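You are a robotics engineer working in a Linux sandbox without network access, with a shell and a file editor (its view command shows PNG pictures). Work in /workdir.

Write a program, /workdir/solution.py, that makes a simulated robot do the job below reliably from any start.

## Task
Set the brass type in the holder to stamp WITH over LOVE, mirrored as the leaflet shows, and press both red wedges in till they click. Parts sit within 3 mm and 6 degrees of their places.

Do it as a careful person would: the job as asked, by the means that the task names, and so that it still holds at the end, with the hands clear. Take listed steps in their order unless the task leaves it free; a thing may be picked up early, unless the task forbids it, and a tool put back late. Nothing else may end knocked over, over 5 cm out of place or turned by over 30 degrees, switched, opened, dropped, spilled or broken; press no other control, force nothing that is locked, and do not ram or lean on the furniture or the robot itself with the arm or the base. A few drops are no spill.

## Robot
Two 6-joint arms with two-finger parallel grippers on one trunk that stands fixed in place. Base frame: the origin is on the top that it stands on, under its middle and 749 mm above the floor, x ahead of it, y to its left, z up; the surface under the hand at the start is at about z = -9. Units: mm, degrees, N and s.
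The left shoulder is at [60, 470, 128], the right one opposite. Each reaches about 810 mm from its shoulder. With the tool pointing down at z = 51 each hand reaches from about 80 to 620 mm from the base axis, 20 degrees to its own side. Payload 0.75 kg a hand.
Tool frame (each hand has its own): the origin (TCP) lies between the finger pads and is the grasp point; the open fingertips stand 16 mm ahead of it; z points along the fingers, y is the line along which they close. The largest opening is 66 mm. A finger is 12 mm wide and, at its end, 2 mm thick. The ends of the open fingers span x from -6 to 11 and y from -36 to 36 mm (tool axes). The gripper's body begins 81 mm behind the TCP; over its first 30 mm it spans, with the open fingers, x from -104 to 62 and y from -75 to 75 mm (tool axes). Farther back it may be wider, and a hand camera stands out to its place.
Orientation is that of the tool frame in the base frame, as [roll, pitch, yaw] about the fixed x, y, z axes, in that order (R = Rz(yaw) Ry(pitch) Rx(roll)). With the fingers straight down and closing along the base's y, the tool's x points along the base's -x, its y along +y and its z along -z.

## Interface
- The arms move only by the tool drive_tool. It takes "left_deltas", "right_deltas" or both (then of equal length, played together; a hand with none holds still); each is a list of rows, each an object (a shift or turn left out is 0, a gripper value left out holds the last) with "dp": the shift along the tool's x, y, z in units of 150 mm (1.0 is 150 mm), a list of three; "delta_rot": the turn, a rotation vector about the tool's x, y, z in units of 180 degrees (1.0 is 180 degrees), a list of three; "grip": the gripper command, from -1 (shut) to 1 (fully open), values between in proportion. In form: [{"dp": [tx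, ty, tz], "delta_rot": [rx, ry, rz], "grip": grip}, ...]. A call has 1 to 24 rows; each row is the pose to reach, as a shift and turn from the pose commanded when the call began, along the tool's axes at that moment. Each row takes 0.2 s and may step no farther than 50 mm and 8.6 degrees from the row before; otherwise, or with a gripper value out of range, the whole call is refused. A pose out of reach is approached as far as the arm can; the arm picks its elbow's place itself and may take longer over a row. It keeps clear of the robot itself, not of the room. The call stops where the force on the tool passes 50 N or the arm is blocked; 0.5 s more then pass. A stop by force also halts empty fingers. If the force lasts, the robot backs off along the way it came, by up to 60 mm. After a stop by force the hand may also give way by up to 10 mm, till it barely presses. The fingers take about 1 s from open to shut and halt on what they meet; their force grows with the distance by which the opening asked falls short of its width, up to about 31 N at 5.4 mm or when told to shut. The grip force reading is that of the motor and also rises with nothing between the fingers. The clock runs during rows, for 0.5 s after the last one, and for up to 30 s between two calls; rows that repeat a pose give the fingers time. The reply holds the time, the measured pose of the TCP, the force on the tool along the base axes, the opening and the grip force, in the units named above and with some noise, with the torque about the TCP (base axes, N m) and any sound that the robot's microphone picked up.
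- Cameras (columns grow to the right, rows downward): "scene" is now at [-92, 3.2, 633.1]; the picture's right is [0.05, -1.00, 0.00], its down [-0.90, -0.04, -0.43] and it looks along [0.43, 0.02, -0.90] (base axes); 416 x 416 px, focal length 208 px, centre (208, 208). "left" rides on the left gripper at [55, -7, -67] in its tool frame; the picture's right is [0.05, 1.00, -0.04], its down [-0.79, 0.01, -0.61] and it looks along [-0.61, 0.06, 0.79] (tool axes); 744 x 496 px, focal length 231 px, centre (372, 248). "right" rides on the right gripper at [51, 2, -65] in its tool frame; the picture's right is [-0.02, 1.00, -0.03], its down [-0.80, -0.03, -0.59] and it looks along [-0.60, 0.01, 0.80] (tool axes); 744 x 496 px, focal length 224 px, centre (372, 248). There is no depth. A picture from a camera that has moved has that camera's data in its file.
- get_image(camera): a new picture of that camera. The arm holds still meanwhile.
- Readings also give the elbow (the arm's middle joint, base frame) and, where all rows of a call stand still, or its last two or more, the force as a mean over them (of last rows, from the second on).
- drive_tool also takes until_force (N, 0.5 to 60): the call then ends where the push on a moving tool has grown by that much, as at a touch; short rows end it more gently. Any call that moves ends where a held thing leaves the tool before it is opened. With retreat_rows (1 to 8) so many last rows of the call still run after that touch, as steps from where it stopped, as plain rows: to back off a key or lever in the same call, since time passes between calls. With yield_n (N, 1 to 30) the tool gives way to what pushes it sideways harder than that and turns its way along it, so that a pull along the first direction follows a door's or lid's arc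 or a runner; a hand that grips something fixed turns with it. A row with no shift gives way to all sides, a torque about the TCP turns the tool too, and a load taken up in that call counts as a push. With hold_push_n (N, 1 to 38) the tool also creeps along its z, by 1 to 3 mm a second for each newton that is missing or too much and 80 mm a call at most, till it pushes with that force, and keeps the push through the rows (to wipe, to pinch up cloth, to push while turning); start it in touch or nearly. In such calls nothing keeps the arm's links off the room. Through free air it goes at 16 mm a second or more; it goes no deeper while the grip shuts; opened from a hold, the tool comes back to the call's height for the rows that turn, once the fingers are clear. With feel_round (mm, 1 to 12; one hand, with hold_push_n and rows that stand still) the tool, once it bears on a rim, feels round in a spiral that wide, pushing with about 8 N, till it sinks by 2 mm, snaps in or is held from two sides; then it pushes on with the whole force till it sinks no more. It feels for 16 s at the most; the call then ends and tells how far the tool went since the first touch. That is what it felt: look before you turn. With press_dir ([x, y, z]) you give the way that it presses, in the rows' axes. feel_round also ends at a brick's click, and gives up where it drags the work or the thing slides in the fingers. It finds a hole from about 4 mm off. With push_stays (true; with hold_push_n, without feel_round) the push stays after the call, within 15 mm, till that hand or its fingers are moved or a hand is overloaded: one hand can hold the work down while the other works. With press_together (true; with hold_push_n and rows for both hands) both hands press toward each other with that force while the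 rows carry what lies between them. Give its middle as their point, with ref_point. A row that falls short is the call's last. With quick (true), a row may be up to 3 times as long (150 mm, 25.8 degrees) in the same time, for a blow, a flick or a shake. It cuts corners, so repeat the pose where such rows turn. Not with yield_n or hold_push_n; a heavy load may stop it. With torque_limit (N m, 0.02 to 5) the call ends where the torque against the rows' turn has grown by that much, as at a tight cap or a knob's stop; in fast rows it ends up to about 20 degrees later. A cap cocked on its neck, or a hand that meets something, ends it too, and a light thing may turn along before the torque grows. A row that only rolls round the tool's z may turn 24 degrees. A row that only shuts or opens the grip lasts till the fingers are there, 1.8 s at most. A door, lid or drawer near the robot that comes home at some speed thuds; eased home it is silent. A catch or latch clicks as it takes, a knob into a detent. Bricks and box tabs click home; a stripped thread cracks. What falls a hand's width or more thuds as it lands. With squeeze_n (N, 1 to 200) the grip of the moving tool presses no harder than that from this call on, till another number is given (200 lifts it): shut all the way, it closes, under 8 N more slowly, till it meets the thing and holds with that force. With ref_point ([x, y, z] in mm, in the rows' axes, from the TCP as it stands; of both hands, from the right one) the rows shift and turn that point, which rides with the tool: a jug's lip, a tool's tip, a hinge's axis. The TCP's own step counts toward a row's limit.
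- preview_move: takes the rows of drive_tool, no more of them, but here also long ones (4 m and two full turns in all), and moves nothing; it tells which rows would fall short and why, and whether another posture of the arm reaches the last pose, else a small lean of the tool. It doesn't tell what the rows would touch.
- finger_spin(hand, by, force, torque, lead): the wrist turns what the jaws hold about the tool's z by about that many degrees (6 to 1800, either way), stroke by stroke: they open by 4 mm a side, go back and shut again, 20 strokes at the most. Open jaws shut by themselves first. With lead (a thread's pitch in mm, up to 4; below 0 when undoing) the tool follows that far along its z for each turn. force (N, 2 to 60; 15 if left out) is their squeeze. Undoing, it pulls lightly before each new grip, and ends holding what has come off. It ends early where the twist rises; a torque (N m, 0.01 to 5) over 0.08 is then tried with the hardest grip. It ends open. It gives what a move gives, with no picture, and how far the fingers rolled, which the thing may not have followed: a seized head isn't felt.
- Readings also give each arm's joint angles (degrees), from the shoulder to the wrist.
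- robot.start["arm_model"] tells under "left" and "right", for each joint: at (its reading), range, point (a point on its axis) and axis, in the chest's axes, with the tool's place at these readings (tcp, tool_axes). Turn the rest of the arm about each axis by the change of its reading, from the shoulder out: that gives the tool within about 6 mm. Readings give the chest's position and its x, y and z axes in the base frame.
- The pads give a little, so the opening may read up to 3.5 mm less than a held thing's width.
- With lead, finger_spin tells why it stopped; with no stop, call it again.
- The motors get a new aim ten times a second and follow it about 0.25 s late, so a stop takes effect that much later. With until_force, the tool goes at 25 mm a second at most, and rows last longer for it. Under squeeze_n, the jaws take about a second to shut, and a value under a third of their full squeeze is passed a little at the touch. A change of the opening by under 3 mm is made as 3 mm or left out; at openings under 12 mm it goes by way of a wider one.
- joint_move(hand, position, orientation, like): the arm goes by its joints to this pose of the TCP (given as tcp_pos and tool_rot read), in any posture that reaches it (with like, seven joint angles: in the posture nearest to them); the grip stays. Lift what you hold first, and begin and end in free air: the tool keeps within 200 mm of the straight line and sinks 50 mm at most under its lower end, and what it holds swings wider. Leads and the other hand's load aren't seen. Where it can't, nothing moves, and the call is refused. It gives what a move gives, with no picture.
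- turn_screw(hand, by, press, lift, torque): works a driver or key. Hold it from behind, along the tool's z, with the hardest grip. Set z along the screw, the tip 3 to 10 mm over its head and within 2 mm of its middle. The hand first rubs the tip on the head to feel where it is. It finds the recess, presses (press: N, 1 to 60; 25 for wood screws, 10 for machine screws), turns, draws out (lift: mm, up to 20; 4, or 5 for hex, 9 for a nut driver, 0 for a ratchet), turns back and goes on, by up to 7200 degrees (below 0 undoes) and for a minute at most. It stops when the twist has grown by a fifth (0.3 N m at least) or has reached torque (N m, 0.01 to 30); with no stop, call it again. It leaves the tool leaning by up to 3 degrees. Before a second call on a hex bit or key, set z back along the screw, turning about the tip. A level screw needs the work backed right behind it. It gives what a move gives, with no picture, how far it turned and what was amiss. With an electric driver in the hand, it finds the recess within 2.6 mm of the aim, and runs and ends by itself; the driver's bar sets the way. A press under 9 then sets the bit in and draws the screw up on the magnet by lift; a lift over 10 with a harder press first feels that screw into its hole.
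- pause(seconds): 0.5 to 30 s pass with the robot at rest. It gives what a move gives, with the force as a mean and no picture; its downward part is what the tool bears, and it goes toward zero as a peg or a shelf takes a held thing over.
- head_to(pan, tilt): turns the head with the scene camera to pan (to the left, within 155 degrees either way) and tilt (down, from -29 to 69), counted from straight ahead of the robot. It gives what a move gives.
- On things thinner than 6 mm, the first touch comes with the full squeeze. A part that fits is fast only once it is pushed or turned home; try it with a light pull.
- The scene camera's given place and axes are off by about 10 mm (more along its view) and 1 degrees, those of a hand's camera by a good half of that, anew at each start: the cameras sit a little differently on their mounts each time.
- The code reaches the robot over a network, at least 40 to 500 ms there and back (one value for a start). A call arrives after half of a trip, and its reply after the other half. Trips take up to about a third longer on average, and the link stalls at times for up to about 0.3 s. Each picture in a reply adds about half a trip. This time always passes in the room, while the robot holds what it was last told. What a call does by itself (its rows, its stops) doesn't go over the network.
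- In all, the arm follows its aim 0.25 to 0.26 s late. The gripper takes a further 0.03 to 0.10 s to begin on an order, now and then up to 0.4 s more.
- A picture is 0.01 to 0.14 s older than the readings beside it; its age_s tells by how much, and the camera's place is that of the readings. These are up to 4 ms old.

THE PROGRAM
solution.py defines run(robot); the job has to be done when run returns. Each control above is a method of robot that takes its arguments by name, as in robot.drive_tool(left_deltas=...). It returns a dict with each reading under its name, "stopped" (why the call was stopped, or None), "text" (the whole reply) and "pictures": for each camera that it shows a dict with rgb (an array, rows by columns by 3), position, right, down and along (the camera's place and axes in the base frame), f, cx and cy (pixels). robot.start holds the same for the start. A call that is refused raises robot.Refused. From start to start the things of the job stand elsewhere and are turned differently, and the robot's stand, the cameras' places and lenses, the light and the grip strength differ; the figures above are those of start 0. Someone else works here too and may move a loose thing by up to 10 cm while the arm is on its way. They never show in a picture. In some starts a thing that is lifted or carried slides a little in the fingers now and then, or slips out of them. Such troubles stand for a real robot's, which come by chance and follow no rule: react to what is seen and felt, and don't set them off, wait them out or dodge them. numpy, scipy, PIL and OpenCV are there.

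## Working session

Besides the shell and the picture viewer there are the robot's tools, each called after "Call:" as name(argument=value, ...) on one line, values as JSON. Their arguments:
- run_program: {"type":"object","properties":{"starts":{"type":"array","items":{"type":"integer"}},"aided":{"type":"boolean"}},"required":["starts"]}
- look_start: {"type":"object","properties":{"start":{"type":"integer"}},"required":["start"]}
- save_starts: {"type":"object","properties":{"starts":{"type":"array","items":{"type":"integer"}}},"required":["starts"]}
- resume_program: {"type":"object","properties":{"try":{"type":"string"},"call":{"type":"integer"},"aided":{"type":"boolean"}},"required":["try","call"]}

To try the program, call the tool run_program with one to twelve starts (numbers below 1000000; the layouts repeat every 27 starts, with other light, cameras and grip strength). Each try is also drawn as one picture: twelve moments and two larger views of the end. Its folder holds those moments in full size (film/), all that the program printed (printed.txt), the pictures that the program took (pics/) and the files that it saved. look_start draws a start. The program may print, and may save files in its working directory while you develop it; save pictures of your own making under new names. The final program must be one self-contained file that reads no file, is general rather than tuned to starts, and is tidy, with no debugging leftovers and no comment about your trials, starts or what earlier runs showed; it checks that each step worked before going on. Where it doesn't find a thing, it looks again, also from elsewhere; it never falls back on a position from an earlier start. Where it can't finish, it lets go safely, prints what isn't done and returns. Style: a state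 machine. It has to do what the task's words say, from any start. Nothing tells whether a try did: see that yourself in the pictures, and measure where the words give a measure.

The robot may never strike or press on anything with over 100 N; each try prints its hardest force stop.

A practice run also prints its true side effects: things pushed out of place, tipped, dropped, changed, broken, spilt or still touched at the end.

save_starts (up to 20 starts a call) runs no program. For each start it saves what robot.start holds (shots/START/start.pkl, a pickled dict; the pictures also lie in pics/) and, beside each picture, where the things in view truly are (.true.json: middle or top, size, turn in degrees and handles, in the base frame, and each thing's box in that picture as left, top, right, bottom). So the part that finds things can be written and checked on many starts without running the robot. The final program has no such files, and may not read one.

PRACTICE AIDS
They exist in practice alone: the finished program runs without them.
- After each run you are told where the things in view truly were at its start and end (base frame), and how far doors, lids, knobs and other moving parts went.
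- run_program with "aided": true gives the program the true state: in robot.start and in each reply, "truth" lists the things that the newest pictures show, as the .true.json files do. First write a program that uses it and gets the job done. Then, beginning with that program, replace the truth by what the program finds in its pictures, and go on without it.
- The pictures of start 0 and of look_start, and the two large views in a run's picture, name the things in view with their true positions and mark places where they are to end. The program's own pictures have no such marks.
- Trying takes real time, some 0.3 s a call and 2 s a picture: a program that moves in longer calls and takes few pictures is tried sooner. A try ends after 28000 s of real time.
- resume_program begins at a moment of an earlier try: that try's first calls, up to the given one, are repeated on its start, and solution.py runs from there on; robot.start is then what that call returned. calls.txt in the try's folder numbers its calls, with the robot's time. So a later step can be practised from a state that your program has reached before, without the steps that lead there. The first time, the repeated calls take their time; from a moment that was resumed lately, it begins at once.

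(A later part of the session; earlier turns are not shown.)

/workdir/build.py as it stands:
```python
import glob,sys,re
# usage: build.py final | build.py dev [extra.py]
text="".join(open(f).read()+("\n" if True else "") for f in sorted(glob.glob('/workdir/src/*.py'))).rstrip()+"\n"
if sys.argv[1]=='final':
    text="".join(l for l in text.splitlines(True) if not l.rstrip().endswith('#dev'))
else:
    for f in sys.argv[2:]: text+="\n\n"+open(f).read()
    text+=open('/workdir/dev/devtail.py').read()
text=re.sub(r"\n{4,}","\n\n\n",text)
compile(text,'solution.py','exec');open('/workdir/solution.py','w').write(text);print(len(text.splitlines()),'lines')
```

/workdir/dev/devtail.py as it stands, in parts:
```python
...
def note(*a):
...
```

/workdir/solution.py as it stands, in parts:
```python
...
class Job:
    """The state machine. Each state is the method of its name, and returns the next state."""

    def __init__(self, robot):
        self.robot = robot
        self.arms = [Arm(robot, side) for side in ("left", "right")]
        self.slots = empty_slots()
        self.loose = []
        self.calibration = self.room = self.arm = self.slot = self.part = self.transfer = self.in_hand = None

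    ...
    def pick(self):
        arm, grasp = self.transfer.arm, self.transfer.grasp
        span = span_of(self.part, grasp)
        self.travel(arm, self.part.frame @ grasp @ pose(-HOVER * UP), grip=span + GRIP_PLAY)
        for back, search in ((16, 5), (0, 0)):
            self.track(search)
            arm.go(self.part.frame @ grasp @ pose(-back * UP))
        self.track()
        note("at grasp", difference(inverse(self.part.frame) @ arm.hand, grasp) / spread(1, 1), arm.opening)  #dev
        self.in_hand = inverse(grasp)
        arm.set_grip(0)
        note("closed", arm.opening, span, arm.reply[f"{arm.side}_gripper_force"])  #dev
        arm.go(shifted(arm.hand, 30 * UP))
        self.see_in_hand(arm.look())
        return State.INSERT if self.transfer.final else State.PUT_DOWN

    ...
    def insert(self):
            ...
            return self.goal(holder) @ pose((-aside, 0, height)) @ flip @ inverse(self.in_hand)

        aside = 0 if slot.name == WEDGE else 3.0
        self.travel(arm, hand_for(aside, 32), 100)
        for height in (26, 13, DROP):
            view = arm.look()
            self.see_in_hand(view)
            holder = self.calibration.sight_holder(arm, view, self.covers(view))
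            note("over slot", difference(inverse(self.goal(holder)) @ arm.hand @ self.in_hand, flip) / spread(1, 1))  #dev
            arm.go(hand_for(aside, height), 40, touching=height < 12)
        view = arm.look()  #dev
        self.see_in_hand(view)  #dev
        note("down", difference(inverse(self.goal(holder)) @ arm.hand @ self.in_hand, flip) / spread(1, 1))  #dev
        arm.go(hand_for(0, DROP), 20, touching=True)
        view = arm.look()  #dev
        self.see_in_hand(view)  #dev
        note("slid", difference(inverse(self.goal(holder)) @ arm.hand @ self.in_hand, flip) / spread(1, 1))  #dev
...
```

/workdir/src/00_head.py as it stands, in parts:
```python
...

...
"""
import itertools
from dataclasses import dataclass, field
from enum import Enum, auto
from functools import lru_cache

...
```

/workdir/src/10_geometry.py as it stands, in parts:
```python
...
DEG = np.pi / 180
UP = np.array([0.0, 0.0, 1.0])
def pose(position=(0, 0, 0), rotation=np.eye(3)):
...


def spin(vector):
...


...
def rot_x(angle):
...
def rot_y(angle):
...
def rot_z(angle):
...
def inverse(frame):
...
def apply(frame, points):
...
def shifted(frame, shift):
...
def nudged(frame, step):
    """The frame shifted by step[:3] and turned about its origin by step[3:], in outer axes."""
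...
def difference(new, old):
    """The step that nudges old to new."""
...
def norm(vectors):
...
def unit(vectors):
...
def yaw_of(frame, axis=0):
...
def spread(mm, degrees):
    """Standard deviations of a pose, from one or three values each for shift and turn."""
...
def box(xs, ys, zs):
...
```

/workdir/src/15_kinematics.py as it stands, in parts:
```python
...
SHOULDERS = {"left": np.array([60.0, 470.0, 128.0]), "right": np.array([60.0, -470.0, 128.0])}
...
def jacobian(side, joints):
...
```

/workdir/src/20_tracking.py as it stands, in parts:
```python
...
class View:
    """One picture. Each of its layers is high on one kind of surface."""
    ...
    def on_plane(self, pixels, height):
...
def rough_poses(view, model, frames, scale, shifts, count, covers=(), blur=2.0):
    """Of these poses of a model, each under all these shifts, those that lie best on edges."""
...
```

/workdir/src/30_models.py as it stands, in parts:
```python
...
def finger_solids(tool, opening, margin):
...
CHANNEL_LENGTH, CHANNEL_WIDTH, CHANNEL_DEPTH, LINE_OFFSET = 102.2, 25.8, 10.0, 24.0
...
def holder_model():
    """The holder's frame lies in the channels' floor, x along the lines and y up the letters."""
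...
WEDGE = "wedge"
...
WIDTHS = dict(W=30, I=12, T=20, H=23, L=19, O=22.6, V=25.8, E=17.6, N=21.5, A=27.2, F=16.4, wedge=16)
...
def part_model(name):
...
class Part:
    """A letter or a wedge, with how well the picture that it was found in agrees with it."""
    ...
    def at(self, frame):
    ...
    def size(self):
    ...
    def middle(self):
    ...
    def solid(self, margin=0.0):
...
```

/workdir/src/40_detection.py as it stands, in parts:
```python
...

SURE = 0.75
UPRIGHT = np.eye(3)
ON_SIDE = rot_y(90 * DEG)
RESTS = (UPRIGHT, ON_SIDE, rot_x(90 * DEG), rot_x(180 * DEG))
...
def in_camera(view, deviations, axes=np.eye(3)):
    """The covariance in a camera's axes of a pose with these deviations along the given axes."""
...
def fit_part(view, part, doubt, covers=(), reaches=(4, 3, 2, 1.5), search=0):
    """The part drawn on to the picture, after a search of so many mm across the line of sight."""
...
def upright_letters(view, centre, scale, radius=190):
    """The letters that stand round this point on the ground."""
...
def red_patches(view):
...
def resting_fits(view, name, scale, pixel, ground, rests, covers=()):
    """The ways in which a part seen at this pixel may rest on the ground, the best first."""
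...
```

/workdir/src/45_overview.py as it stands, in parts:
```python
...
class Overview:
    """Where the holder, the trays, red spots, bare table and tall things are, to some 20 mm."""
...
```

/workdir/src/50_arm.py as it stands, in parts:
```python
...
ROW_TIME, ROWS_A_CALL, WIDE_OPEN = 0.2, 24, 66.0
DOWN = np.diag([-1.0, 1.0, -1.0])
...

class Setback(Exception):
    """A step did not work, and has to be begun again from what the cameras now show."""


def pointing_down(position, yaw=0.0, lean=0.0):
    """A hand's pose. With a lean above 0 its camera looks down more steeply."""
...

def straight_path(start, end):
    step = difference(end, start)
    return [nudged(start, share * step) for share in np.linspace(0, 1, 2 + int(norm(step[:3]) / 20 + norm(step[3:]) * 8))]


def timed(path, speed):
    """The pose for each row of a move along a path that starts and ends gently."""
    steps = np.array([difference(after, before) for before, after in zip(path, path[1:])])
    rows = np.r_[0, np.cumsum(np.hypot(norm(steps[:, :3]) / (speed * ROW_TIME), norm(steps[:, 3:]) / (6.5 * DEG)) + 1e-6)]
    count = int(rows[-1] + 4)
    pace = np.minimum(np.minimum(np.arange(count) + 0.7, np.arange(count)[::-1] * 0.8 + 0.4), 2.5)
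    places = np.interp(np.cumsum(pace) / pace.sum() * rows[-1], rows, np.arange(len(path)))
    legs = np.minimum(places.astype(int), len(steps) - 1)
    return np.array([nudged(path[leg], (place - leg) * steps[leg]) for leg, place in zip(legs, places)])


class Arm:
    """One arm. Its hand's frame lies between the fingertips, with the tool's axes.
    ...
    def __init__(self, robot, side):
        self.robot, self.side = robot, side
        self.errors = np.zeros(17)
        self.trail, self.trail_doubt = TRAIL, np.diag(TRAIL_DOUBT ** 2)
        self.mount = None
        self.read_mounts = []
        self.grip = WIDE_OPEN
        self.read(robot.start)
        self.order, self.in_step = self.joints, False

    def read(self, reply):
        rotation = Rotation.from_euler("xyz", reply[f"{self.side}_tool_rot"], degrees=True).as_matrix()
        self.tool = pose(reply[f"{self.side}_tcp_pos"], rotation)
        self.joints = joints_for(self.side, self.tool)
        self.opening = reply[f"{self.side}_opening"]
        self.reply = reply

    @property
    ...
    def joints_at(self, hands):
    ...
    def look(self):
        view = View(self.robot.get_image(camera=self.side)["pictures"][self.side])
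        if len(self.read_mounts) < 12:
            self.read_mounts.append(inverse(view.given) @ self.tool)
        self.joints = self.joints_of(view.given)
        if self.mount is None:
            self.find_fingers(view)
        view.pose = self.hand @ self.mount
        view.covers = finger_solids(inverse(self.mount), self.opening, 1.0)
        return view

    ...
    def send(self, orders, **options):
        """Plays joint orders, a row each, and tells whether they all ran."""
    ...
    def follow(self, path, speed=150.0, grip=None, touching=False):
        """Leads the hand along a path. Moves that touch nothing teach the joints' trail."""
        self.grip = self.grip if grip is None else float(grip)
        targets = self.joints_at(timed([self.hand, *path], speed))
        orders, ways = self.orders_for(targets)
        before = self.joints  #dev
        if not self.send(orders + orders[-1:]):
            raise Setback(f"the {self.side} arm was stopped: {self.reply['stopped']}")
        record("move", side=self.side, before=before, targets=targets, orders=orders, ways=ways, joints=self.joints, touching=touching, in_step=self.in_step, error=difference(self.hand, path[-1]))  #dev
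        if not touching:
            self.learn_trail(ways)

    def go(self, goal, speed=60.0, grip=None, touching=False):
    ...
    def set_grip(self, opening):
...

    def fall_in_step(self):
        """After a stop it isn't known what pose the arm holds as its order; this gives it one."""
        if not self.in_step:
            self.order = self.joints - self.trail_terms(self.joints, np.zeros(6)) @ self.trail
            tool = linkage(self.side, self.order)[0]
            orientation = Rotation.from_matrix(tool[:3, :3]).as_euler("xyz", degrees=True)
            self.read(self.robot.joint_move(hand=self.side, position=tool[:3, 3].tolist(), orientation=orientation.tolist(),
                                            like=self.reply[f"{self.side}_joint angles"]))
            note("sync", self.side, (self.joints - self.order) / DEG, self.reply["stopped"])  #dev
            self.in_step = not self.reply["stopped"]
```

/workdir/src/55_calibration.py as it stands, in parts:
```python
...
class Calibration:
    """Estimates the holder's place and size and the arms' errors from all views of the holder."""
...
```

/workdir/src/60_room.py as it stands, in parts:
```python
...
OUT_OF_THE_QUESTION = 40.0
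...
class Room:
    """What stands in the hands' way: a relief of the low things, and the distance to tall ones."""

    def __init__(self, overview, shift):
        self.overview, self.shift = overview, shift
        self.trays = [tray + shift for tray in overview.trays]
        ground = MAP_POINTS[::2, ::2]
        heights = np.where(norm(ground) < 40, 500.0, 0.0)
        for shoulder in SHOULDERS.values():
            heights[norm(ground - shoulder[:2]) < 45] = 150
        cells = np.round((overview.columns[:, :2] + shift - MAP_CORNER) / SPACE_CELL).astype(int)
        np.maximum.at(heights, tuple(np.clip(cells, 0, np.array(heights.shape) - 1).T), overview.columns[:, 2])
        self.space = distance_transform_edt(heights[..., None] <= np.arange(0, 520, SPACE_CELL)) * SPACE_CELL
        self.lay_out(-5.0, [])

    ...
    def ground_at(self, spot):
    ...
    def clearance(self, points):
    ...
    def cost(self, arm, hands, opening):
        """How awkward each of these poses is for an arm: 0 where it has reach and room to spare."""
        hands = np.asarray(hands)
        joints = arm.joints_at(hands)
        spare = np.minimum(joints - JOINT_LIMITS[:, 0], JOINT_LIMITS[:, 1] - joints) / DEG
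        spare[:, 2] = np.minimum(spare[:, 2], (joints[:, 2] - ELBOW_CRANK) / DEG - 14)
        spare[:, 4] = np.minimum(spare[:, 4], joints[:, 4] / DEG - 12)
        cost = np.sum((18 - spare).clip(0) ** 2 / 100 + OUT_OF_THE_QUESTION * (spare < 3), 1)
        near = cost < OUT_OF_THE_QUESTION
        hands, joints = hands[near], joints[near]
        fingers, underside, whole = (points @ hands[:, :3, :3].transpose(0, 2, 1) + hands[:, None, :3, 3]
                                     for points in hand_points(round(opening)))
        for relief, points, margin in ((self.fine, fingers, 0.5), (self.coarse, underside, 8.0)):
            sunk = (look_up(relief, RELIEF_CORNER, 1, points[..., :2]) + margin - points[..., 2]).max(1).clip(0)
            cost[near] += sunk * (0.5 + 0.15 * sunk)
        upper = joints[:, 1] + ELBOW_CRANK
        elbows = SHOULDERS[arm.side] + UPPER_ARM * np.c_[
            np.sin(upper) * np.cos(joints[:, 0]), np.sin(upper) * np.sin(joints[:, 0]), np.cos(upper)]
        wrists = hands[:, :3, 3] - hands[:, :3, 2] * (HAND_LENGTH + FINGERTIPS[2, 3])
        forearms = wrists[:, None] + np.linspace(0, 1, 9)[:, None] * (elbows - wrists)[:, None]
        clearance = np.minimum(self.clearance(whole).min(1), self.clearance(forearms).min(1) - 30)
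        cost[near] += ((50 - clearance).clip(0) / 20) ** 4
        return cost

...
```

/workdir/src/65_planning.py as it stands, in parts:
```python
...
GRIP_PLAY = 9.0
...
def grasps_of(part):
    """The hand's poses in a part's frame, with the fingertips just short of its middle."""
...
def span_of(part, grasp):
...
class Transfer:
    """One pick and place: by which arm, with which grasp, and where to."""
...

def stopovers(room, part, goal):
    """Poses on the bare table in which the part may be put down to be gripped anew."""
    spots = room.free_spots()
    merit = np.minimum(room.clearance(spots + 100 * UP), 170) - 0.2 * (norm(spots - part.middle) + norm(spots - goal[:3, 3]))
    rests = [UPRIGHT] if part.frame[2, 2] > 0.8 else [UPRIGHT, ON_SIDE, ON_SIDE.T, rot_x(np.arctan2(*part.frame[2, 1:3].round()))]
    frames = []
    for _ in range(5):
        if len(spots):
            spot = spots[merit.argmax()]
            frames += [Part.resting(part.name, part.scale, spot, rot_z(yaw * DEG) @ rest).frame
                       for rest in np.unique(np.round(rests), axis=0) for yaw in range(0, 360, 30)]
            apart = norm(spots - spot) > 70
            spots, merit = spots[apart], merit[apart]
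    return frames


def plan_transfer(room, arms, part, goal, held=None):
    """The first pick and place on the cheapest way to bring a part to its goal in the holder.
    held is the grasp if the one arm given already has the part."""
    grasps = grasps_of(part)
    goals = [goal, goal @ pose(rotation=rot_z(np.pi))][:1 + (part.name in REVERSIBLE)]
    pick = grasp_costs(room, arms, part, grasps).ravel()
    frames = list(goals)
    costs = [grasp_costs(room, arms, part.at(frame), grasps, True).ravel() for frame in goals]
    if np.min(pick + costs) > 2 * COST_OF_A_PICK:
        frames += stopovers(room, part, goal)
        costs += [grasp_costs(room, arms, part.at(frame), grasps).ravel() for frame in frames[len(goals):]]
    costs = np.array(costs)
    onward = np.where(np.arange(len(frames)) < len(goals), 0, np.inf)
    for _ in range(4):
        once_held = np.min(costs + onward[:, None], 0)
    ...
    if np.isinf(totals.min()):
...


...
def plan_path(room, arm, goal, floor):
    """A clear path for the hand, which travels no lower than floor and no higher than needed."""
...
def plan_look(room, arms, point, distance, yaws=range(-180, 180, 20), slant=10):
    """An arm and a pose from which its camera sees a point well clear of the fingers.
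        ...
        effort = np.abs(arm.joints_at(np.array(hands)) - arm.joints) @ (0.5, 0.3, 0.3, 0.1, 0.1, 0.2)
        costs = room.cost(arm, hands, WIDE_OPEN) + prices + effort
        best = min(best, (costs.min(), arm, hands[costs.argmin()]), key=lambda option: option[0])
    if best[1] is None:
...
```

```bash
cd /workdir && python3 - <<'EOF'
p='src/50_arm.py';s=open(p).read()
s=s.replace("finger_solids(inverse(self.mount), self.opening, 1.0)","finger_solids(inverse(self.mount), self.opening + 2, 0.7)")
s=s.replace("        self.grip = WIDE_OPEN\n","        self.grip = WIDE_OPEN\n        self.clicked = False\n")
s=s.replace("        self.reply = reply\n","        self.clicked |= bool(re.search(r\"heard:.*(snap|click)\", reply.get(\"text\", \"\")))\n        self.reply = reply\n")
s=s.replace('''    def fall_in_step(self):''','''    def press_down(self):
        """Presses ever harder on what the fingertips touch, till it clicks; then eases off."""
        touch, spot = self.order, self.hand[:3, 3]
        per_newton = -JOINT_GIVE * jacobian(self.side, self.joints)[2] / 1000
        for force in range(5, 85, 5):
            order = touch + force * per_newton
            if not self.send([(self.order + order) / 2] + [order] * 3):
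                return
            drift = self.hand[:3, 3] - spot
            note("press", force, drift, self.reply[f"{self.side}_force"])  #dev
            if self.clicked or norm(self.reply[f"{self.side}_force"]) > 43 or norm(drift[:2]) > 4.5 or drift[2] < -12:
                break
        self.send(list(np.linspace(self.order, touch, 6)[1:]))

    def fall_in_step(self):''')
s=s.replace("\n\n\nclass Setback","\nJOINT_GIVE = np.array([0.15, 0.15, 0.13, 0.3, 0.3, 0.3]) * DEG\n\n\nclass Setback")
s=s.replace("        targets = self.joints_at(timed([self.hand, *path], speed))\n","        self.last_path = timed([self.hand, *path], speed)\n        targets = self.joints_at(self.last_path)\n")
s=s.replace("        self.clicked = False\n","        self.clicked = False\n        self.last_path = None\n")
a=s.index('def straight_path');b=s.index('def timed');s=s[:a]+s[b:]
open(p,'w').write(s)
p='src/00_head.py';s=open(p).read();s=s.replace("import itertools\n","import itertools\nimport re\n");open(p,'w').write(s)

p='src/60_room.py';s=open(p).read()
s=s.replace("OUT_OF_THE_QUESTION * (spare < 3), 1)\n","OUT_OF_THE_QUESTION * (spare < 3), 1) + 0.02 * joints[:, 5] ** 2\n")
open(p,'w').write(s)

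p='src/40_detection.py';s=open(p).read()
s=s.replace("SURE = 0.75","SURE = 0.85")
s+='''

def held_part(view, part, hand, covers):
    """A part between the fingers: as it sat before, unless the picture shows that it has slid or swung."""
    doubt = in_camera(view, spread((0.4, 0.3, 0.4), 0.6), hand[:3, :3])
    steady = fit_part(view, part, doubt, covers, (2, 1.5, 1.5))
    fingers = inverse(view.pose) @ hand
    frames = [fingers @ pose(rotation=rot_y(swing * DEG)) @ inverse(hand) @ part.frame for swing in range(-42, 43, 6)]
    shifts = box(np.arange(-9, 9.1, 0.9), (0,), np.arange(-9, 12.1, 1.2)) @ fingers[:3, :3].T
    doubt = in_camera(view, spread((1.5, 0.3, 1.5), (0.6, 4, 0.6)), hand[:3, :3])
    slid = max((fit_part(view, part.at(view.pose @ frame), doubt, covers, (3, 2, 1.5))
                for frame in rough_poses(view, part_model(part.name), frames, part.scale, shifts, 5, covers, blur=1.5)),
               key=lambda each: each.score)
    note("in hand", part.name, *[x for each in (steady, slid) for x in (each.score, (difference(inverse(hand) @ each.frame, inverse(hand) @ part.frame) / spread(1, 1)).round(1))])  #dev
    return slid if slid.score > steady.score + 0.05 else steady
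'''
open(p,'w').write(s)

p='src/65_planning.py';s=open(p).read()
s=s.replace("costs = room.cost(arm, hands, WIDE_OPEN) + prices + effort\n","costs = room.cost(arm, hands, WIDE_OPEN) + prices + effort + 0.01 * norm(point - SHOULDERS[arm.side])\n")
s=s.replace('''    grasps = grasps_of(part)
    goals''','''    grasps = grasps_of(part) if held is None else held[None]
    goals''') if False else s
open(p,'w').write(s)
EOF
cat > src/70_job.py <<'EOF'

# ------------------------------------------------------------------------------------- the job

LINES = (("W", "I", "T", "H", WEDGE), ("L", "O", "V", "E", WEDGE))
PARKED = {"left": pointing_down((285, 450, 270)), "right": pointing_down((285, -450, 270))}
HOVER, DROP, TRAVEL_HEIGHT = 34.0, 3.0, 65.0
SETBACKS_A_PART = 10


class State(Enum):
    CLEAR_VIEW = auto()
    OVERVIEW = auto()
    CALIBRATE = auto()
    SURVEY = auto()
    CHOOSE = auto()
    SEARCH = auto()
    INSPECT = auto()
    PICK = auto()
    PUT_DOWN = auto()
    INSERT = auto()
    CHECK_SLOT = auto()
    PRESS = auto()
    CHECK_ALL = auto()
    RECOVER = auto()
    RETREAT = auto()
    DONE = auto()


@dataclass(eq=False)
class Slot:
    """A place in a holder of scale 1, and the part as last seen there, in the holder's frame."""
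    name: str
    line: int
    place: np.ndarray
    before: list
    part: Part = None
    locked: bool = False

    @property
    def done(self):
        return self.part is not None and (self.locked or self.name != WEDGE)


def empty_slots():
    slots = []
    for number, (names, y) in enumerate(zip(LINES, (LINE_OFFSET, -LINE_OFFSET)), 1):
        edge, line = CHANNEL_LENGTH / 2, []
        for name in names:
            line.append(Slot(name, number, np.array([edge - WIDTHS[name] / 2, y, 0]), line.copy()))
            edge -= WIDTHS[name]
        line[-1].place[0] -= (edge + CHANNEL_LENGTH / 2) / 2
        slots += line
    return slots


def around(yaw):
    return yaw + np.arange(-45, 46, 15)


class Job:
    """The state machine. Each state is the method of its name, and returns the next state."""

    def __init__(self, robot):
        self.robot = robot
        self.arms = [Arm(robot, side) for side in ("left", "right")]
        self.slots = empty_slots()
        self.loose, self.to_search = [], []
        self.setbacks, self.calibrated = 0, False
        self.calibration = self.room = self.arm = self.slot = self.part = self.transfer = self.in_hand = None

    # What is where.

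    def parts(self, without=None):
        placed = [slot.part for slot in self.slots if slot.part not in (None, without)]
        return ([part for part in self.loose if part is not without]
                + [part.at(self.calibration.holder @ part.frame) for part in placed])

    def holder_solids(self, margin=0.0):
        return [solid.at(self.calibration.holder, margin, self.calibration.scale) for solid in holder_model().solids]

    def lay_out(self, without=None):
        self.room.lay_out(self.calibration.table, self.holder_solids() + [part.solid() for part in self.parts(without)])

    def covers(self, view, point, without=None):
        """The solids that may hide a thing at this point, in the camera's frame."""
        solids = [part.solid(0.7) for part in self.parts(without) if norm(part.middle - point) < 90]
        if norm(self.calibration.holder[:3, 3] - point) < 150:
            solids += self.holder_solids(0.3)
        return [solid.at(inverse(view.pose)) for solid in solids]

    def sight_holder(self, view):
        return self.calibration.sight_holder(self.arm, view, [part.solid(1.0).at(inverse(view.pose)) for part in self.parts()])

    def holder_in(self, view):
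        """The holder's pose as this view shows it; if too little of it shows, as calibrated."""
        seen = self.sight_holder(view)
        return self.calibration.holder if seen is None else seen

    def scan(self, view, centre, radius):
        """Brings the list of loose parts round a point up to date, and gives those seen now."""
        scale = self.calibration.scale
        found = upright_letters(view, centre, scale, radius + 20)
        for patch in red_patches(view):
            spot = view.on_plane(patch.mean(0), centre[2] + 12)
            if norm(spot[:2] - centre[:2]) < radius:
                found += [wedge for wedge in resting_fits(view, WEDGE, scale, patch.mean(0), self.room.ground_at(spot), RESTS)[:1]
                          if wedge.score > 0.7]
        seen = []
        for part in found:
            note("found", part.name, part.score, part.middle, part.ground, part.frame[:3, 2], yaw_of(part.frame) / DEG)  #dev
            part = grounded(view, part, self.room.ground_at(part.middle))
            known = [old for old in self.parts() if norm(old.middle - part.middle) < 15]
            if all(old in self.loose and part.score > min(old.score, SURE) - 0.05 for old in known):
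                self.loose = [old for old in self.loose if old not in known] + [part]
                seen.append(part)
        return seen

    def lose_part(self, places):
        """Forgets where the part at hand is, and notes where to look for it first."""
        self.loose = [part for part in self.loose if part is not self.part]
        self.to_search = [(place[:2], yaw) for yaw in (0, 150) for place in places] + self.usual_places()
        self.in_hand = None

    def usual_places(self):
        places = [tray.mean(0) for tray in self.room.trays] + [self.calibration.holder[:2, 3]]
        if self.slot.name == WEDGE:
            places = [spot + self.room.shift for spot in self.room.overview.red_spots] + places
        table = box((330, 160, 480), (0, 200, -200, 400, -400), (0,))[:, :2]
        return [(place, yaw) for yaw in (80, -80) for place in (*places, *table)]

    # Moves that several states share.

    def travel(self, arm, goal, speed=170.0, grip=None):
        if self.arm not in (None, arm):
            self.travel(self.arm, PARKED[self.arm.side], grip=WIDE_OPEN)
        self.arm = arm
        self.lay_out(self.part)
        arm.fall_in_step()
        arm.follow(plan_path(self.room, arm, goal, self.calibration.table + TRAVEL_HEIGHT), speed, grip)

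    def look_at(self, arms, point, distance, **choices):
        self.travel(*plan_look(self.room, arms, point, distance, **choices), grip=WIDE_OPEN)
        return self.arm.look()

    def look_over(self, place, distance, radius, **choices):
        centre = np.r_[place[:2], self.room.ground_at(place)]
        return self.scan(self.look_at(self.arms, centre, distance, **choices), centre, radius)

    def track_part(self, search=0):
        view, part = self.arm.look(), self.part
        seen = fit_part(view, part, in_camera(view, spread(3, (1, 1, 4))), self.covers(view, part.middle, part), search=search)
        note("track", seen.score, difference(seen.frame, part.frame) / spread(1, 1), "ground", seen.ground)  #dev
        if seen.score < 0.68:
            raise Setback(f"the {part.name} is no longer where it was")
        part.frame = seen.frame

    def see_in_hand(self):
        """Checks that the part is still held, and how; gives the view."""
        arm, part = self.arm, self.part
        if arm.opening < 0.6 * part.size.min():
            raise Setback(f"the {part.name} has slipped out of the fingers")
        view = arm.look()
        part.frame = arm.hand @ self.in_hand
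        seen = held_part(view, part, arm.hand, self.covers(view, part.middle, part))
        if seen.score < 0.55:
            raise Setback(f"the {part.name} sits oddly in the fingers")
        part.frame, self.in_hand = seen.frame, inverse(arm.hand) @ seen.frame
        return view

    def release(self):
        arm = self.arm
        self.part.frame, self.in_hand = arm.hand @ self.in_hand, None
        arm.set_grip(arm.opening + GRIP_PLAY)
        arm.go(arm.hand @ pose(-HOVER * UP))

    def seen_in_slot(self, view, holder, slot, part):
        """The part, given in the holder's frame, as the view shows it if it sits in this slot; else None."""
        expected = part.at(holder @ part.frame)
        seen = fit_part(view, expected, in_camera(view, spread(2, 2)), self.covers(view, expected.middle, part), search=3)
        height, tilt = seen.frame[2, 3] - holder[2, 3], norm(difference(seen.frame, expected.frame)[3:])
        seen = seen if slot.name == WEDGE else grounded(view, seen, holder[2, 3])
        position = apply(inverse(holder), seen.frame[:3, 3])
        off = position - slot.place * part.scale
        note("SET", seen.name, seen.score, off, height, tilt / DEG)  #dev
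        if (seen.score < 0.75 or norm(off[:2]) > 3.5 or tilt > (9 if slot.name == WEDGE else 5) * DEG
                or height > (8 if slot.name == WEDGE else 3.5)):
            return None
        return seen.at(pose(position, part.frame[:3, :3]))

    # The states.

    def clear_view(self):
        for arm in self.arms:
            arm.fall_in_step()
            start, goal = arm.hand, PARKED[arm.side]
            top = max(start[2, 3], 290)
            arm.follow([pointing_down(point) for point in ((*start[:2, 3], top), (goal[0, 3], start[1, 3], top), goal[:3, 3])])
        return State.OVERVIEW

    def overview(self):
        self.robot.head_to(pan=8 * np.sin(2 * self.setbacks), tilt=62 - 3 * (self.setbacks % 3))
        overview = Overview(View(self.robot.get_image(camera="scene")["pictures"]["scene"]))
        self.calibration = Calibration(self.arms, overview.holder)
        self.room = Room(overview, np.zeros(2))
        note("overview", overview.holder, [tray.mean(0) for tray in overview.trays], overview.red_spots)  #dev
        return State.CALIBRATE

    def calibrate(self):
        for arm, inward in zip(self.arms, (-60, 60)):
            sightings = 0
            for yaw, slant in ((0, 10), (80, 10), (0, 35), (-80, 10), (160, 10), (40, 25), (-40, 25)):
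                if sightings < 4:
                    view = self.look_at([arm], self.calibration.holder[:3, 3], 170 if sightings else 220,
                                        yaws=around(inward + yaw), slant=slant)
                    sightings += self.sight_holder(view) is not None
            if sightings < 3:
                raise Setback("the holder isn't found")
            self.room = Room(self.room.overview, self.calibration.holder[:2, 3] - self.room.overview.holder)
        self.calibrated = True
        return State.SURVEY

    def survey(self):
        for tray in sorted(self.room.trays, key=lambda corners: corners[:, 1].mean()):
            for yaw in (0, 180):
                self.look_over(tray.mean(0), 200, 150, yaws=around(yaw))
        for spot in self.room.overview.red_spots:
            wedges = [part for part in self.loose if part.name == WEDGE]
            if len(wedges) < 2 and all(norm(wedge.middle[:2] - spot - self.room.shift) > 50 for wedge in wedges):
                self.look_over(spot + self.room.shift, 180, 70)
        return State.CHOOSE

    def choose(self):
        slot = next((slot for slot in self.slots if not slot.done), None)
        if slot is None:
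            return State.CHECK_ALL
        if slot is not self.slot:
            self.slot, self.setbacks = slot, 0
            self.to_search = self.usual_places()
            for arm in self.arms:
                arm.clicked = False
        if slot.part is not None:
            return State.PRESS
        self.part = max((part for part in self.loose if part.name == slot.name),
                        key=lambda part: part.score + 0.1 * part.frame[2, 2], default=None)
        return State.SEARCH if self.part is None else State.INSPECT

    def search(self):
        if not self.to_search:
            print(f"The {self.slot.name} isn't to be found.")
            return State.RETREAT
        place, yaw = self.to_search.pop(0)
        if self.room.clearance(np.r_[place, 60]) > 25:
            self.look_over(place, 220, 160, yaws=around(yaw))
        return State.CHOOSE

    def inspect(self):
        place = self.part.middle
        choices = dict(yaws=around(110 * self.setbacks)) if self.setbacks else {}
        seen = [part for part in self.look_over(place, 150, 70, slant=15, **choices)
                if part.name == self.slot.name and norm(part.middle - place) < 45]
        if not seen:
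            self.lose_part([place])
            return State.CHOOSE
        self.part = max(seen, key=lambda part: part.score)
        if self.part.score < SURE - 0.02 * self.setbacks:
            raise Setback(f"the {self.part.name} isn't seen clearly")
        self.lay_out(self.part)
        goal = self.calibration.holder @ pose(self.slot.place * self.calibration.scale + DROP * UP)
        self.transfer = plan_transfer(self.room, self.arms, self.part, goal)
        return State.PICK

    def pick(self):
        arm, grasp, part = self.transfer.arm, self.transfer.grasp, self.part
        span = span_of(part, grasp)
        self.travel(arm, part.frame @ grasp @ pose(-HOVER * UP), grip=span + GRIP_PLAY)
        for back, search in ((17, 5), (0, 0)):
            self.track_part(search)
            arm.go(part.frame @ grasp @ pose(-back * UP))
        self.track_part()
        off = difference(inverse(part.frame @ grasp) @ arm.hand, np.eye(4))
        note("at grasp", off / spread(1, 1), arm.opening)  #dev
        if norm(off[:3]) > 3.5:
            raise Setback(f"the fingers didn't get round the {part.name}")
        arm.set_grip(0)
        note("closed", arm.opening, span, arm.reply[f"{arm.side}_gripper_force"])  #dev
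        if not -4 < arm.opening - span < 1.5:
            raise Setback(f"the fingers didn't close on the {part.name}")
        self.in_hand = inverse(grasp @ nudged(np.eye(4), off * (1, 0, 1, 0, 1, 0)))
        arm.go(shifted(arm.hand, 30 * UP))
        self.see_in_hand()
        return State.INSERT if self.transfer.final else State.PUT_DOWN

    def put_down(self):
        arm, target = self.arm, self.transfer.target
        self.travel(arm, shifted(target, 20 * UP) @ inverse(self.in_hand), 100)
        self.see_in_hand()
        arm.go(shifted(target, 0.5 * UP) @ inverse(self.in_hand), 40, touching=True)
        self.release()
        return State.CHOOSE

    def insert(self):
        arm, slot, scale = self.arm, self.slot, self.calibration.scale
        holder = self.calibration.holder
        seat = pose(slot.place * scale, np.round(holder[:3, :3].T @ self.transfer.target[:3, :3]))
        slack = max([0.0] + [other.place[0] * scale - other.part.frame[0, 3] for other in slot.before[-1:]])
        aside = slack / 2 if slot.name == WEDGE else slack + 3.0

        def hand_for(aside, height):
            return holder @ shifted(seat, (-aside, 0, height)) @ inverse(self.in_hand)

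        self.travel(arm, hand_for(aside, 36), 100)
        for height in (27, 13, DROP):
            holder = self.holder_in(self.see_in_hand())
            note("over slot", difference(inverse(holder) @ arm.hand @ self.in_hand, seat) / spread(1, 1))  #dev
            arm.go(hand_for(aside, height), 40, touching=height == DROP)
            if arm.hand[2, 3] > hand_for(aside, height)[2, 3] + 4.5:
                raise Setback(f"the {slot.name} caught on something on its way in")
        note("down", difference(inverse(holder) @ arm.hand @ self.in_hand, seat) / spread(1, 1))  #dev
        if slot.name != WEDGE:
            arm.go(hand_for(-1.0, DROP - 0.5), 20, touching=True)
        note("slid", difference(inverse(holder) @ arm.hand @ self.in_hand, seat) / spread(1, 1))  #dev
        self.release()
        self.loose.remove(self.part)
        slot.part = Part(slot.name, seat, scale)
        return State.CHECK_SLOT

    def check_slot(self):
        view, slot = self.arm.look(), self.slot
        slot.part = self.seen_in_slot(view, self.holder_in(view), slot, slot.part)
        if slot.part is None:
            self.loose.append(self.part)
            raise Setback(f"the {slot.name} doesn't sit in its place")
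        return State.CHOOSE

    def press(self):
        slot, holder = self.slot, self.calibration.holder
        top = apply(slot.part.frame, UP * slot.part.size)
        self.lay_out(slot.part)
        arm, hand = plan_press(self.room, self.arms, apply(holder, top))
        self.travel(arm, shifted(hand, 25 * UP), grip=0)
        hand = pose(apply(self.holder_in(arm.look()), top), hand[:3, :3])
        arm.go(shifted(hand, 8 * UP), 40)
        arm.go(shifted(hand, -UP), 20, touching=True)
        arm.press_down()
        arm.go(shifted(arm.hand, HOVER * UP))
        slot.locked = any(each.clicked for each in self.arms)
        if not slot.locked:
            raise Setback(f"the wedge of line {slot.line} didn't click")
        return State.CHOOSE

    def check_all(self):
        view = self.look_at([self.arm], self.calibration.holder[:3, 3], 160, yaws=around(110 * self.setbacks), slant=5)
        holder = self.holder_in(view)
        if not all([self.seen_in_slot(view, holder, slot, slot.part) for slot in self.slots]):
            raise Setback("not every part is seen in its place")
        return State.RETREAT

    def recover(self):
        arm = self.arm
        if arm is None:
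            return State.CLEAR_VIEW
        if self.in_hand is not None and arm.opening < 0.6 * self.part.size.min():
            self.lose_part([each[:3, 3] for each in arm.last_path[::-6]])
        if self.in_hand is None and arm.grip == 0 and arm.opening > 4:
            arm.set_grip(arm.opening + GRIP_PLAY)
        arm.go(shifted(arm.hand, max(self.calibration.table + TRAVEL_HEIGHT + 10 - arm.hand[2, 3], 10) * UP), touching=True)
        if not self.calibrated:
            self.travel(arm, PARKED[arm.side])
            return State.OVERVIEW
        if self.in_hand is None:
            return State.CHOOSE
        self.transfer = plan_put_down(self.room, arm, self.part.at(arm.hand @ self.in_hand))
        return State.PUT_DOWN

    def retreat(self):
        if self.arm is not None:
            self.travel(self.arm, PARKED[self.arm.side])
        return State.DONE


def run(robot):
    job, state = Job(robot), State.CLEAR_VIEW
    while state is not State.DONE:
        note("STATE", state.name)  #dev
        try:
            state = getattr(job, state.name.lower())()
        except (Setback, robot.Refused) as setback:
            print(f"{state.name}: {setback}")
            note("SETBACK", setback)  #dev
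            job.setbacks += 1
            state = State.RECOVER if job.setbacks < SETBACKS_A_PART else State.DONE
    for slot in job.slots:
        if not slot.done:
            print(f"Not done: the {slot.name} of line {slot.line}.")
EOF
cat >> src/40_detection.py <<'EOF'


def grounded(view, part, ground):
    """The part moved along the line of sight till it rests at this height."""
    sight = unit(part.middle - view.pose[:3, 3])
    return part.at(shifted(part.frame, sight * (ground - part.ground) / sight[2]))
EOF
cat >> src/65_planning.py <<'EOF'


def plan_press(room, arms, point):
    """The arm, and the pose of its shut hand, that press down best on a point."""
    options = []
    for arm in arms:
        outward = unit(np.cross(point - SHOULDERS[arm.side], UP))
        turns = list(itertools.product((0, 6, 12), range(0, 360, 15)))
        hands = [pose(point, spin(outward * reach * DEG) @ rot_z(yaw * DEG) @ DOWN) for reach, yaw in turns]
        costs = room.cost(arm, hands, 0) + [0.15 * reach for reach, _ in turns] + 0.01 * norm(point - SHOULDERS[arm.side])
        options.append((costs.min(), arm, hands[costs.argmin()]))
    cost, arm, hand = min(options, key=lambda option: option[0])
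    if cost > OUT_OF_THE_QUESTION:
        raise Setback("no hand reaches the wedge")
    return arm, hand


def plan_put_down(room, arm, part):
    """Where on the bare table an arm can set down the part that it holds."""
    grasp = inverse(part.frame) @ arm.hand
    rests = sorted(Rotation.create_group("O").as_matrix(), key=lambda rest: -rest[2] @ part.frame[2, :3])[:1]
    frames = stopovers(room, part, part.frame, rests)
    costs = room.cost(arm, np.array(frames) @ grasp, arm.opening + GRIP_PLAY)
    return Transfer(arm, grasp, frames[costs.argmin()], False, costs.min())
EOF
python3 - <<'EOF'
p='/workdir/src/65_planning.py';s=open(p).read()
s=s.replace("def stopovers(room, part, goal):","def stopovers(room, part, goal, rests):")
l="    rests = [UPRIGHT] if part.frame[2, 2] > 0.8 else [UPRIGHT, ON_SIDE, ON_SIDE.T, rot_x(np.arctan2(*part.frame[2, 1:3].round()))]\n"
s=s.replace(l,"").replace("        frames += stopovers(room, part, goal)\n","    "+l+"        frames += stopovers(room, part, goal, rests)\n")
s=s.replace('''def plan_transfer(room, arms, part, goal, held=None):
    """The first pick and place on the cheapest way to bring a part to its goal in the holder.
    held is the grasp if the one arm given already has the part."""''','''def plan_transfer(room, arms, part, goal):
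    """The first pick and place on the cheapest way to bring a part to its goal in the holder."""''')
open(p,'w').write(s)
EOF
sed -i 's/^SETBACKS_A_PART = 10/SETBACKS_A_PART = 4/' src/70_job.py; python3 build.py dev
```

```text
1762 lines
```

Call:
run_program(starts=[1,2], aided=true)

```text
start 1: the program ran to its end; ended at 373 s after 195 calls; force stops 0; side effects: the hand isn't clear of ft wedge1; picture: runs/014_start1/film.png
truly, at the start (base frame, mm): letter w type middle [361.0, 318.0, 9.0], turned -39.0 degrees; letter i type middle [384.0, -257.0, 9.0], turned 13.0 degrees; letter t type middle [224.0, -243.0, 9.0], turned 58.0 degrees; letter h type middle [360.0, -389.0, 9.0], turned -25.0 degrees; letter l type middle [284.0, -298.0, 9.0], turned 80.0 degrees; letter o type middle [275.0, 412.0, 9.0], turned -126.0 degrees; letter v type middle [282.0, 229.0, 9.0], turned -11.0 degrees; letter e type middle [410.0, -305.0, 9.0], turned 36.0 degrees; locking wedge middle [430.0, 17.0, 0.0], turned 62.0 degrees; locking wedge middle [324.0, 415.0, 8.0], turned 83.0 degrees; letter f type middle [316.0, -203.0, 9.0], turned -53.0 degrees; wooden type tray middle [330.0, -294.0, -4.0], turned -53.0 degrees; letter n type middle [358.0, 256.0, 9.0], turned -82.0 degrees; letter a type middle [262.0, 324.0, 8.0], turned -82.0 degrees; wooden type tray middle [304.0, 330.0, -4.0], turned -82.0 degrees; type setting leaflet middle [589.0, 131.0, 116.0], turned -83.0 degrees
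truly, at the end (base frame, mm): letter w type middle [362.0, -2.0, 16.0], turned -84.0 degrees; letter i type middle [361.0, 20.0, 16.0], turned 96.0 degrees; letter t type middle [358.0, 37.0, 16.0], turned -84.0 degrees; letter h type middle [356.0, 59.0, 16.0], turned -84.0 degrees; letter l type middle [284.0, -298.0, 9.0], turned 80.0 degrees; letter o type middle [276.0, 412.0, 9.0], turned -126.0 degrees; letter v type middle [282.0, 229.0, 9.0], turned -11.0 degrees; letter e type middle [410.0, -305.0, 9.0], turned 36.0 degrees; locking wedge middle [430.0, 17.0, 0.0], turned 62.0 degrees; locking wedge middle [325.0, 415.0, 8.0], turned 83.0 degrees; wooden type tray middle [304.0, 330.0, -4.0], turned -82.0 degrees; letter a type middle [262.0, 324.0, 8.0], turned -82.0 degrees; letter n type middle [358.0, 256.0, 9.0], turned -82.0 degrees; glue bottle middle [526.0, 449.0, 78.0], turned -126.0 degrees; wooden type tray middle [330.0, -294.0, -4.0], turned -53.0 degrees; glue remover bottle middle [553.0, -455.0, 104.0], turned -100.0 degrees
INSERT: the right arm was stopped: stopped in row 10 (right hand): the held thing left the tool; the commanded pose is now the measured one
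PICK: the fingers didn't get round the wedge
PICK: the fingers didn't get round the wedge
PICK: the fingers didn't get round the wedge
PICK: the fingers didn't get round the wedge
Not done: the wedge of line 1.
Not done: the L of line 2.
Not done: the O of line 2.
Not done: the V of line 2.
Not done: the E of line 2.
Not done: the wedge of line 2.
[195 p76 373s] cpu 18.2

start 2: the program ran to its end; ended at 242 s after 105 calls; force stops 0; side effects: the hand isn't clear of ft i; picture: runs/014_start2/film.png
truly, at the start (base frame, mm): letter w type middle [333.0, 373.0, 13.0], turned 46.0 degrees; letter i type middle [388.0, -247.0, 13.0], turned -27.0 degrees; letter t type middle [320.0, 438.0, 13.0], turned 49.0 degrees; letter h type middle [226.0, 399.0, 13.0], turned -2.0 degrees; letter l type middle [272.0, -185.0, 13.0], turned 85.0 degrees; letter o type middle [293.0, 266.0, 13.0], turned -33.0 degrees; letter v type middle [281.0, -338.0, 13.0], turned 89.0 degrees; letter e type middle [296.0, -274.0, 13.0], turned 16.0 degrees; locking wedge middle [154.0, 282.0, 5.0], turned 163.0 degrees; locking wedge middle [371.0, -336.0, 13.0], turned -124.0 degrees; letter n type middle [379.0, 288.0, 13.0], turned -71.0 degrees; letter a type middle [265.0, 331.0, 13.0], turned -71.0 degrees; wooden type tray middle [310.0, 346.0, 2.0], turned -71.0 degrees; letter f type middle [368.0, -182.0, 14.0], turned -83.0 degrees; glue remover bottle middle [443.0, 543.0, 110.0], turned 161.0 degrees; wooden type tray middle [331.0, -264.0, 2.0], turned -83.0 degrees
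truly, at the end (base frame, mm): letter w type middle [362.0, -1.0, 21.0], turned -85.0 degrees; letter i type middle [387.0, -247.0, 13.0], turned -27.0 degrees; letter t type middle [320.0, 438.0, 13.0], turned 49.0 degrees; letter h type middle [226.0, 399.0, 13.0], turned -2.0 degrees; letter l type middle [272.0, -185.0, 13.0], turned 85.0 degrees; letter o type middle [293.0, 266.0, 13.0], turned -33.0 degrees; letter v type middle [281.0, -338.0, 13.0], turned 89.0 degrees; letter e type middle [296.0, -274.0, 13.0], turned 16.0 degrees; locking wedge middle [154.0, 282.0, 5.0], turned 163.0 degrees; locking wedge middle [371.0, -336.0, 13.0], turned -124.0 degrees; wooden type tray middle [331.0, -264.0, 2.0], turned -83.0 degrees; letter f type middle [368.0, -182.0, 14.0], turned -83.0 degrees; glue bottle middle [519.0, -327.0, 84.0], turned 179.0 degrees; glue remover bottle middle [443.0, 543.0, 110.0], turned 161.0 degrees; framed proof middle [666.0, -249.0, 44.0], turned -65.0 degrees; letter a type middle [265.0, 330.0, 13.0], turned -71.0 degrees
SURVEY: the left arm was stopped: stopped in row 12 (left hand): the arm was blocked; the commanded pose is now the measured one
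PICK: the fingers didn't get round the I
PICK: the fingers didn't get round the I
PICK: the fingers didn't get round the I
PICK: the fingers didn't get round the I
Not done: the I of line 1.
Not done: the T of line 1.
Not done: the H of line 1.
Not done: the wedge of line 1.
Not done: the L of line 2.
Not done: the O of line 2.
Not done: the V of line 2.
Not done: the E of line 2.
Not done: the wedge of line 2.
[105 p38 241s] cpu 11.2
```

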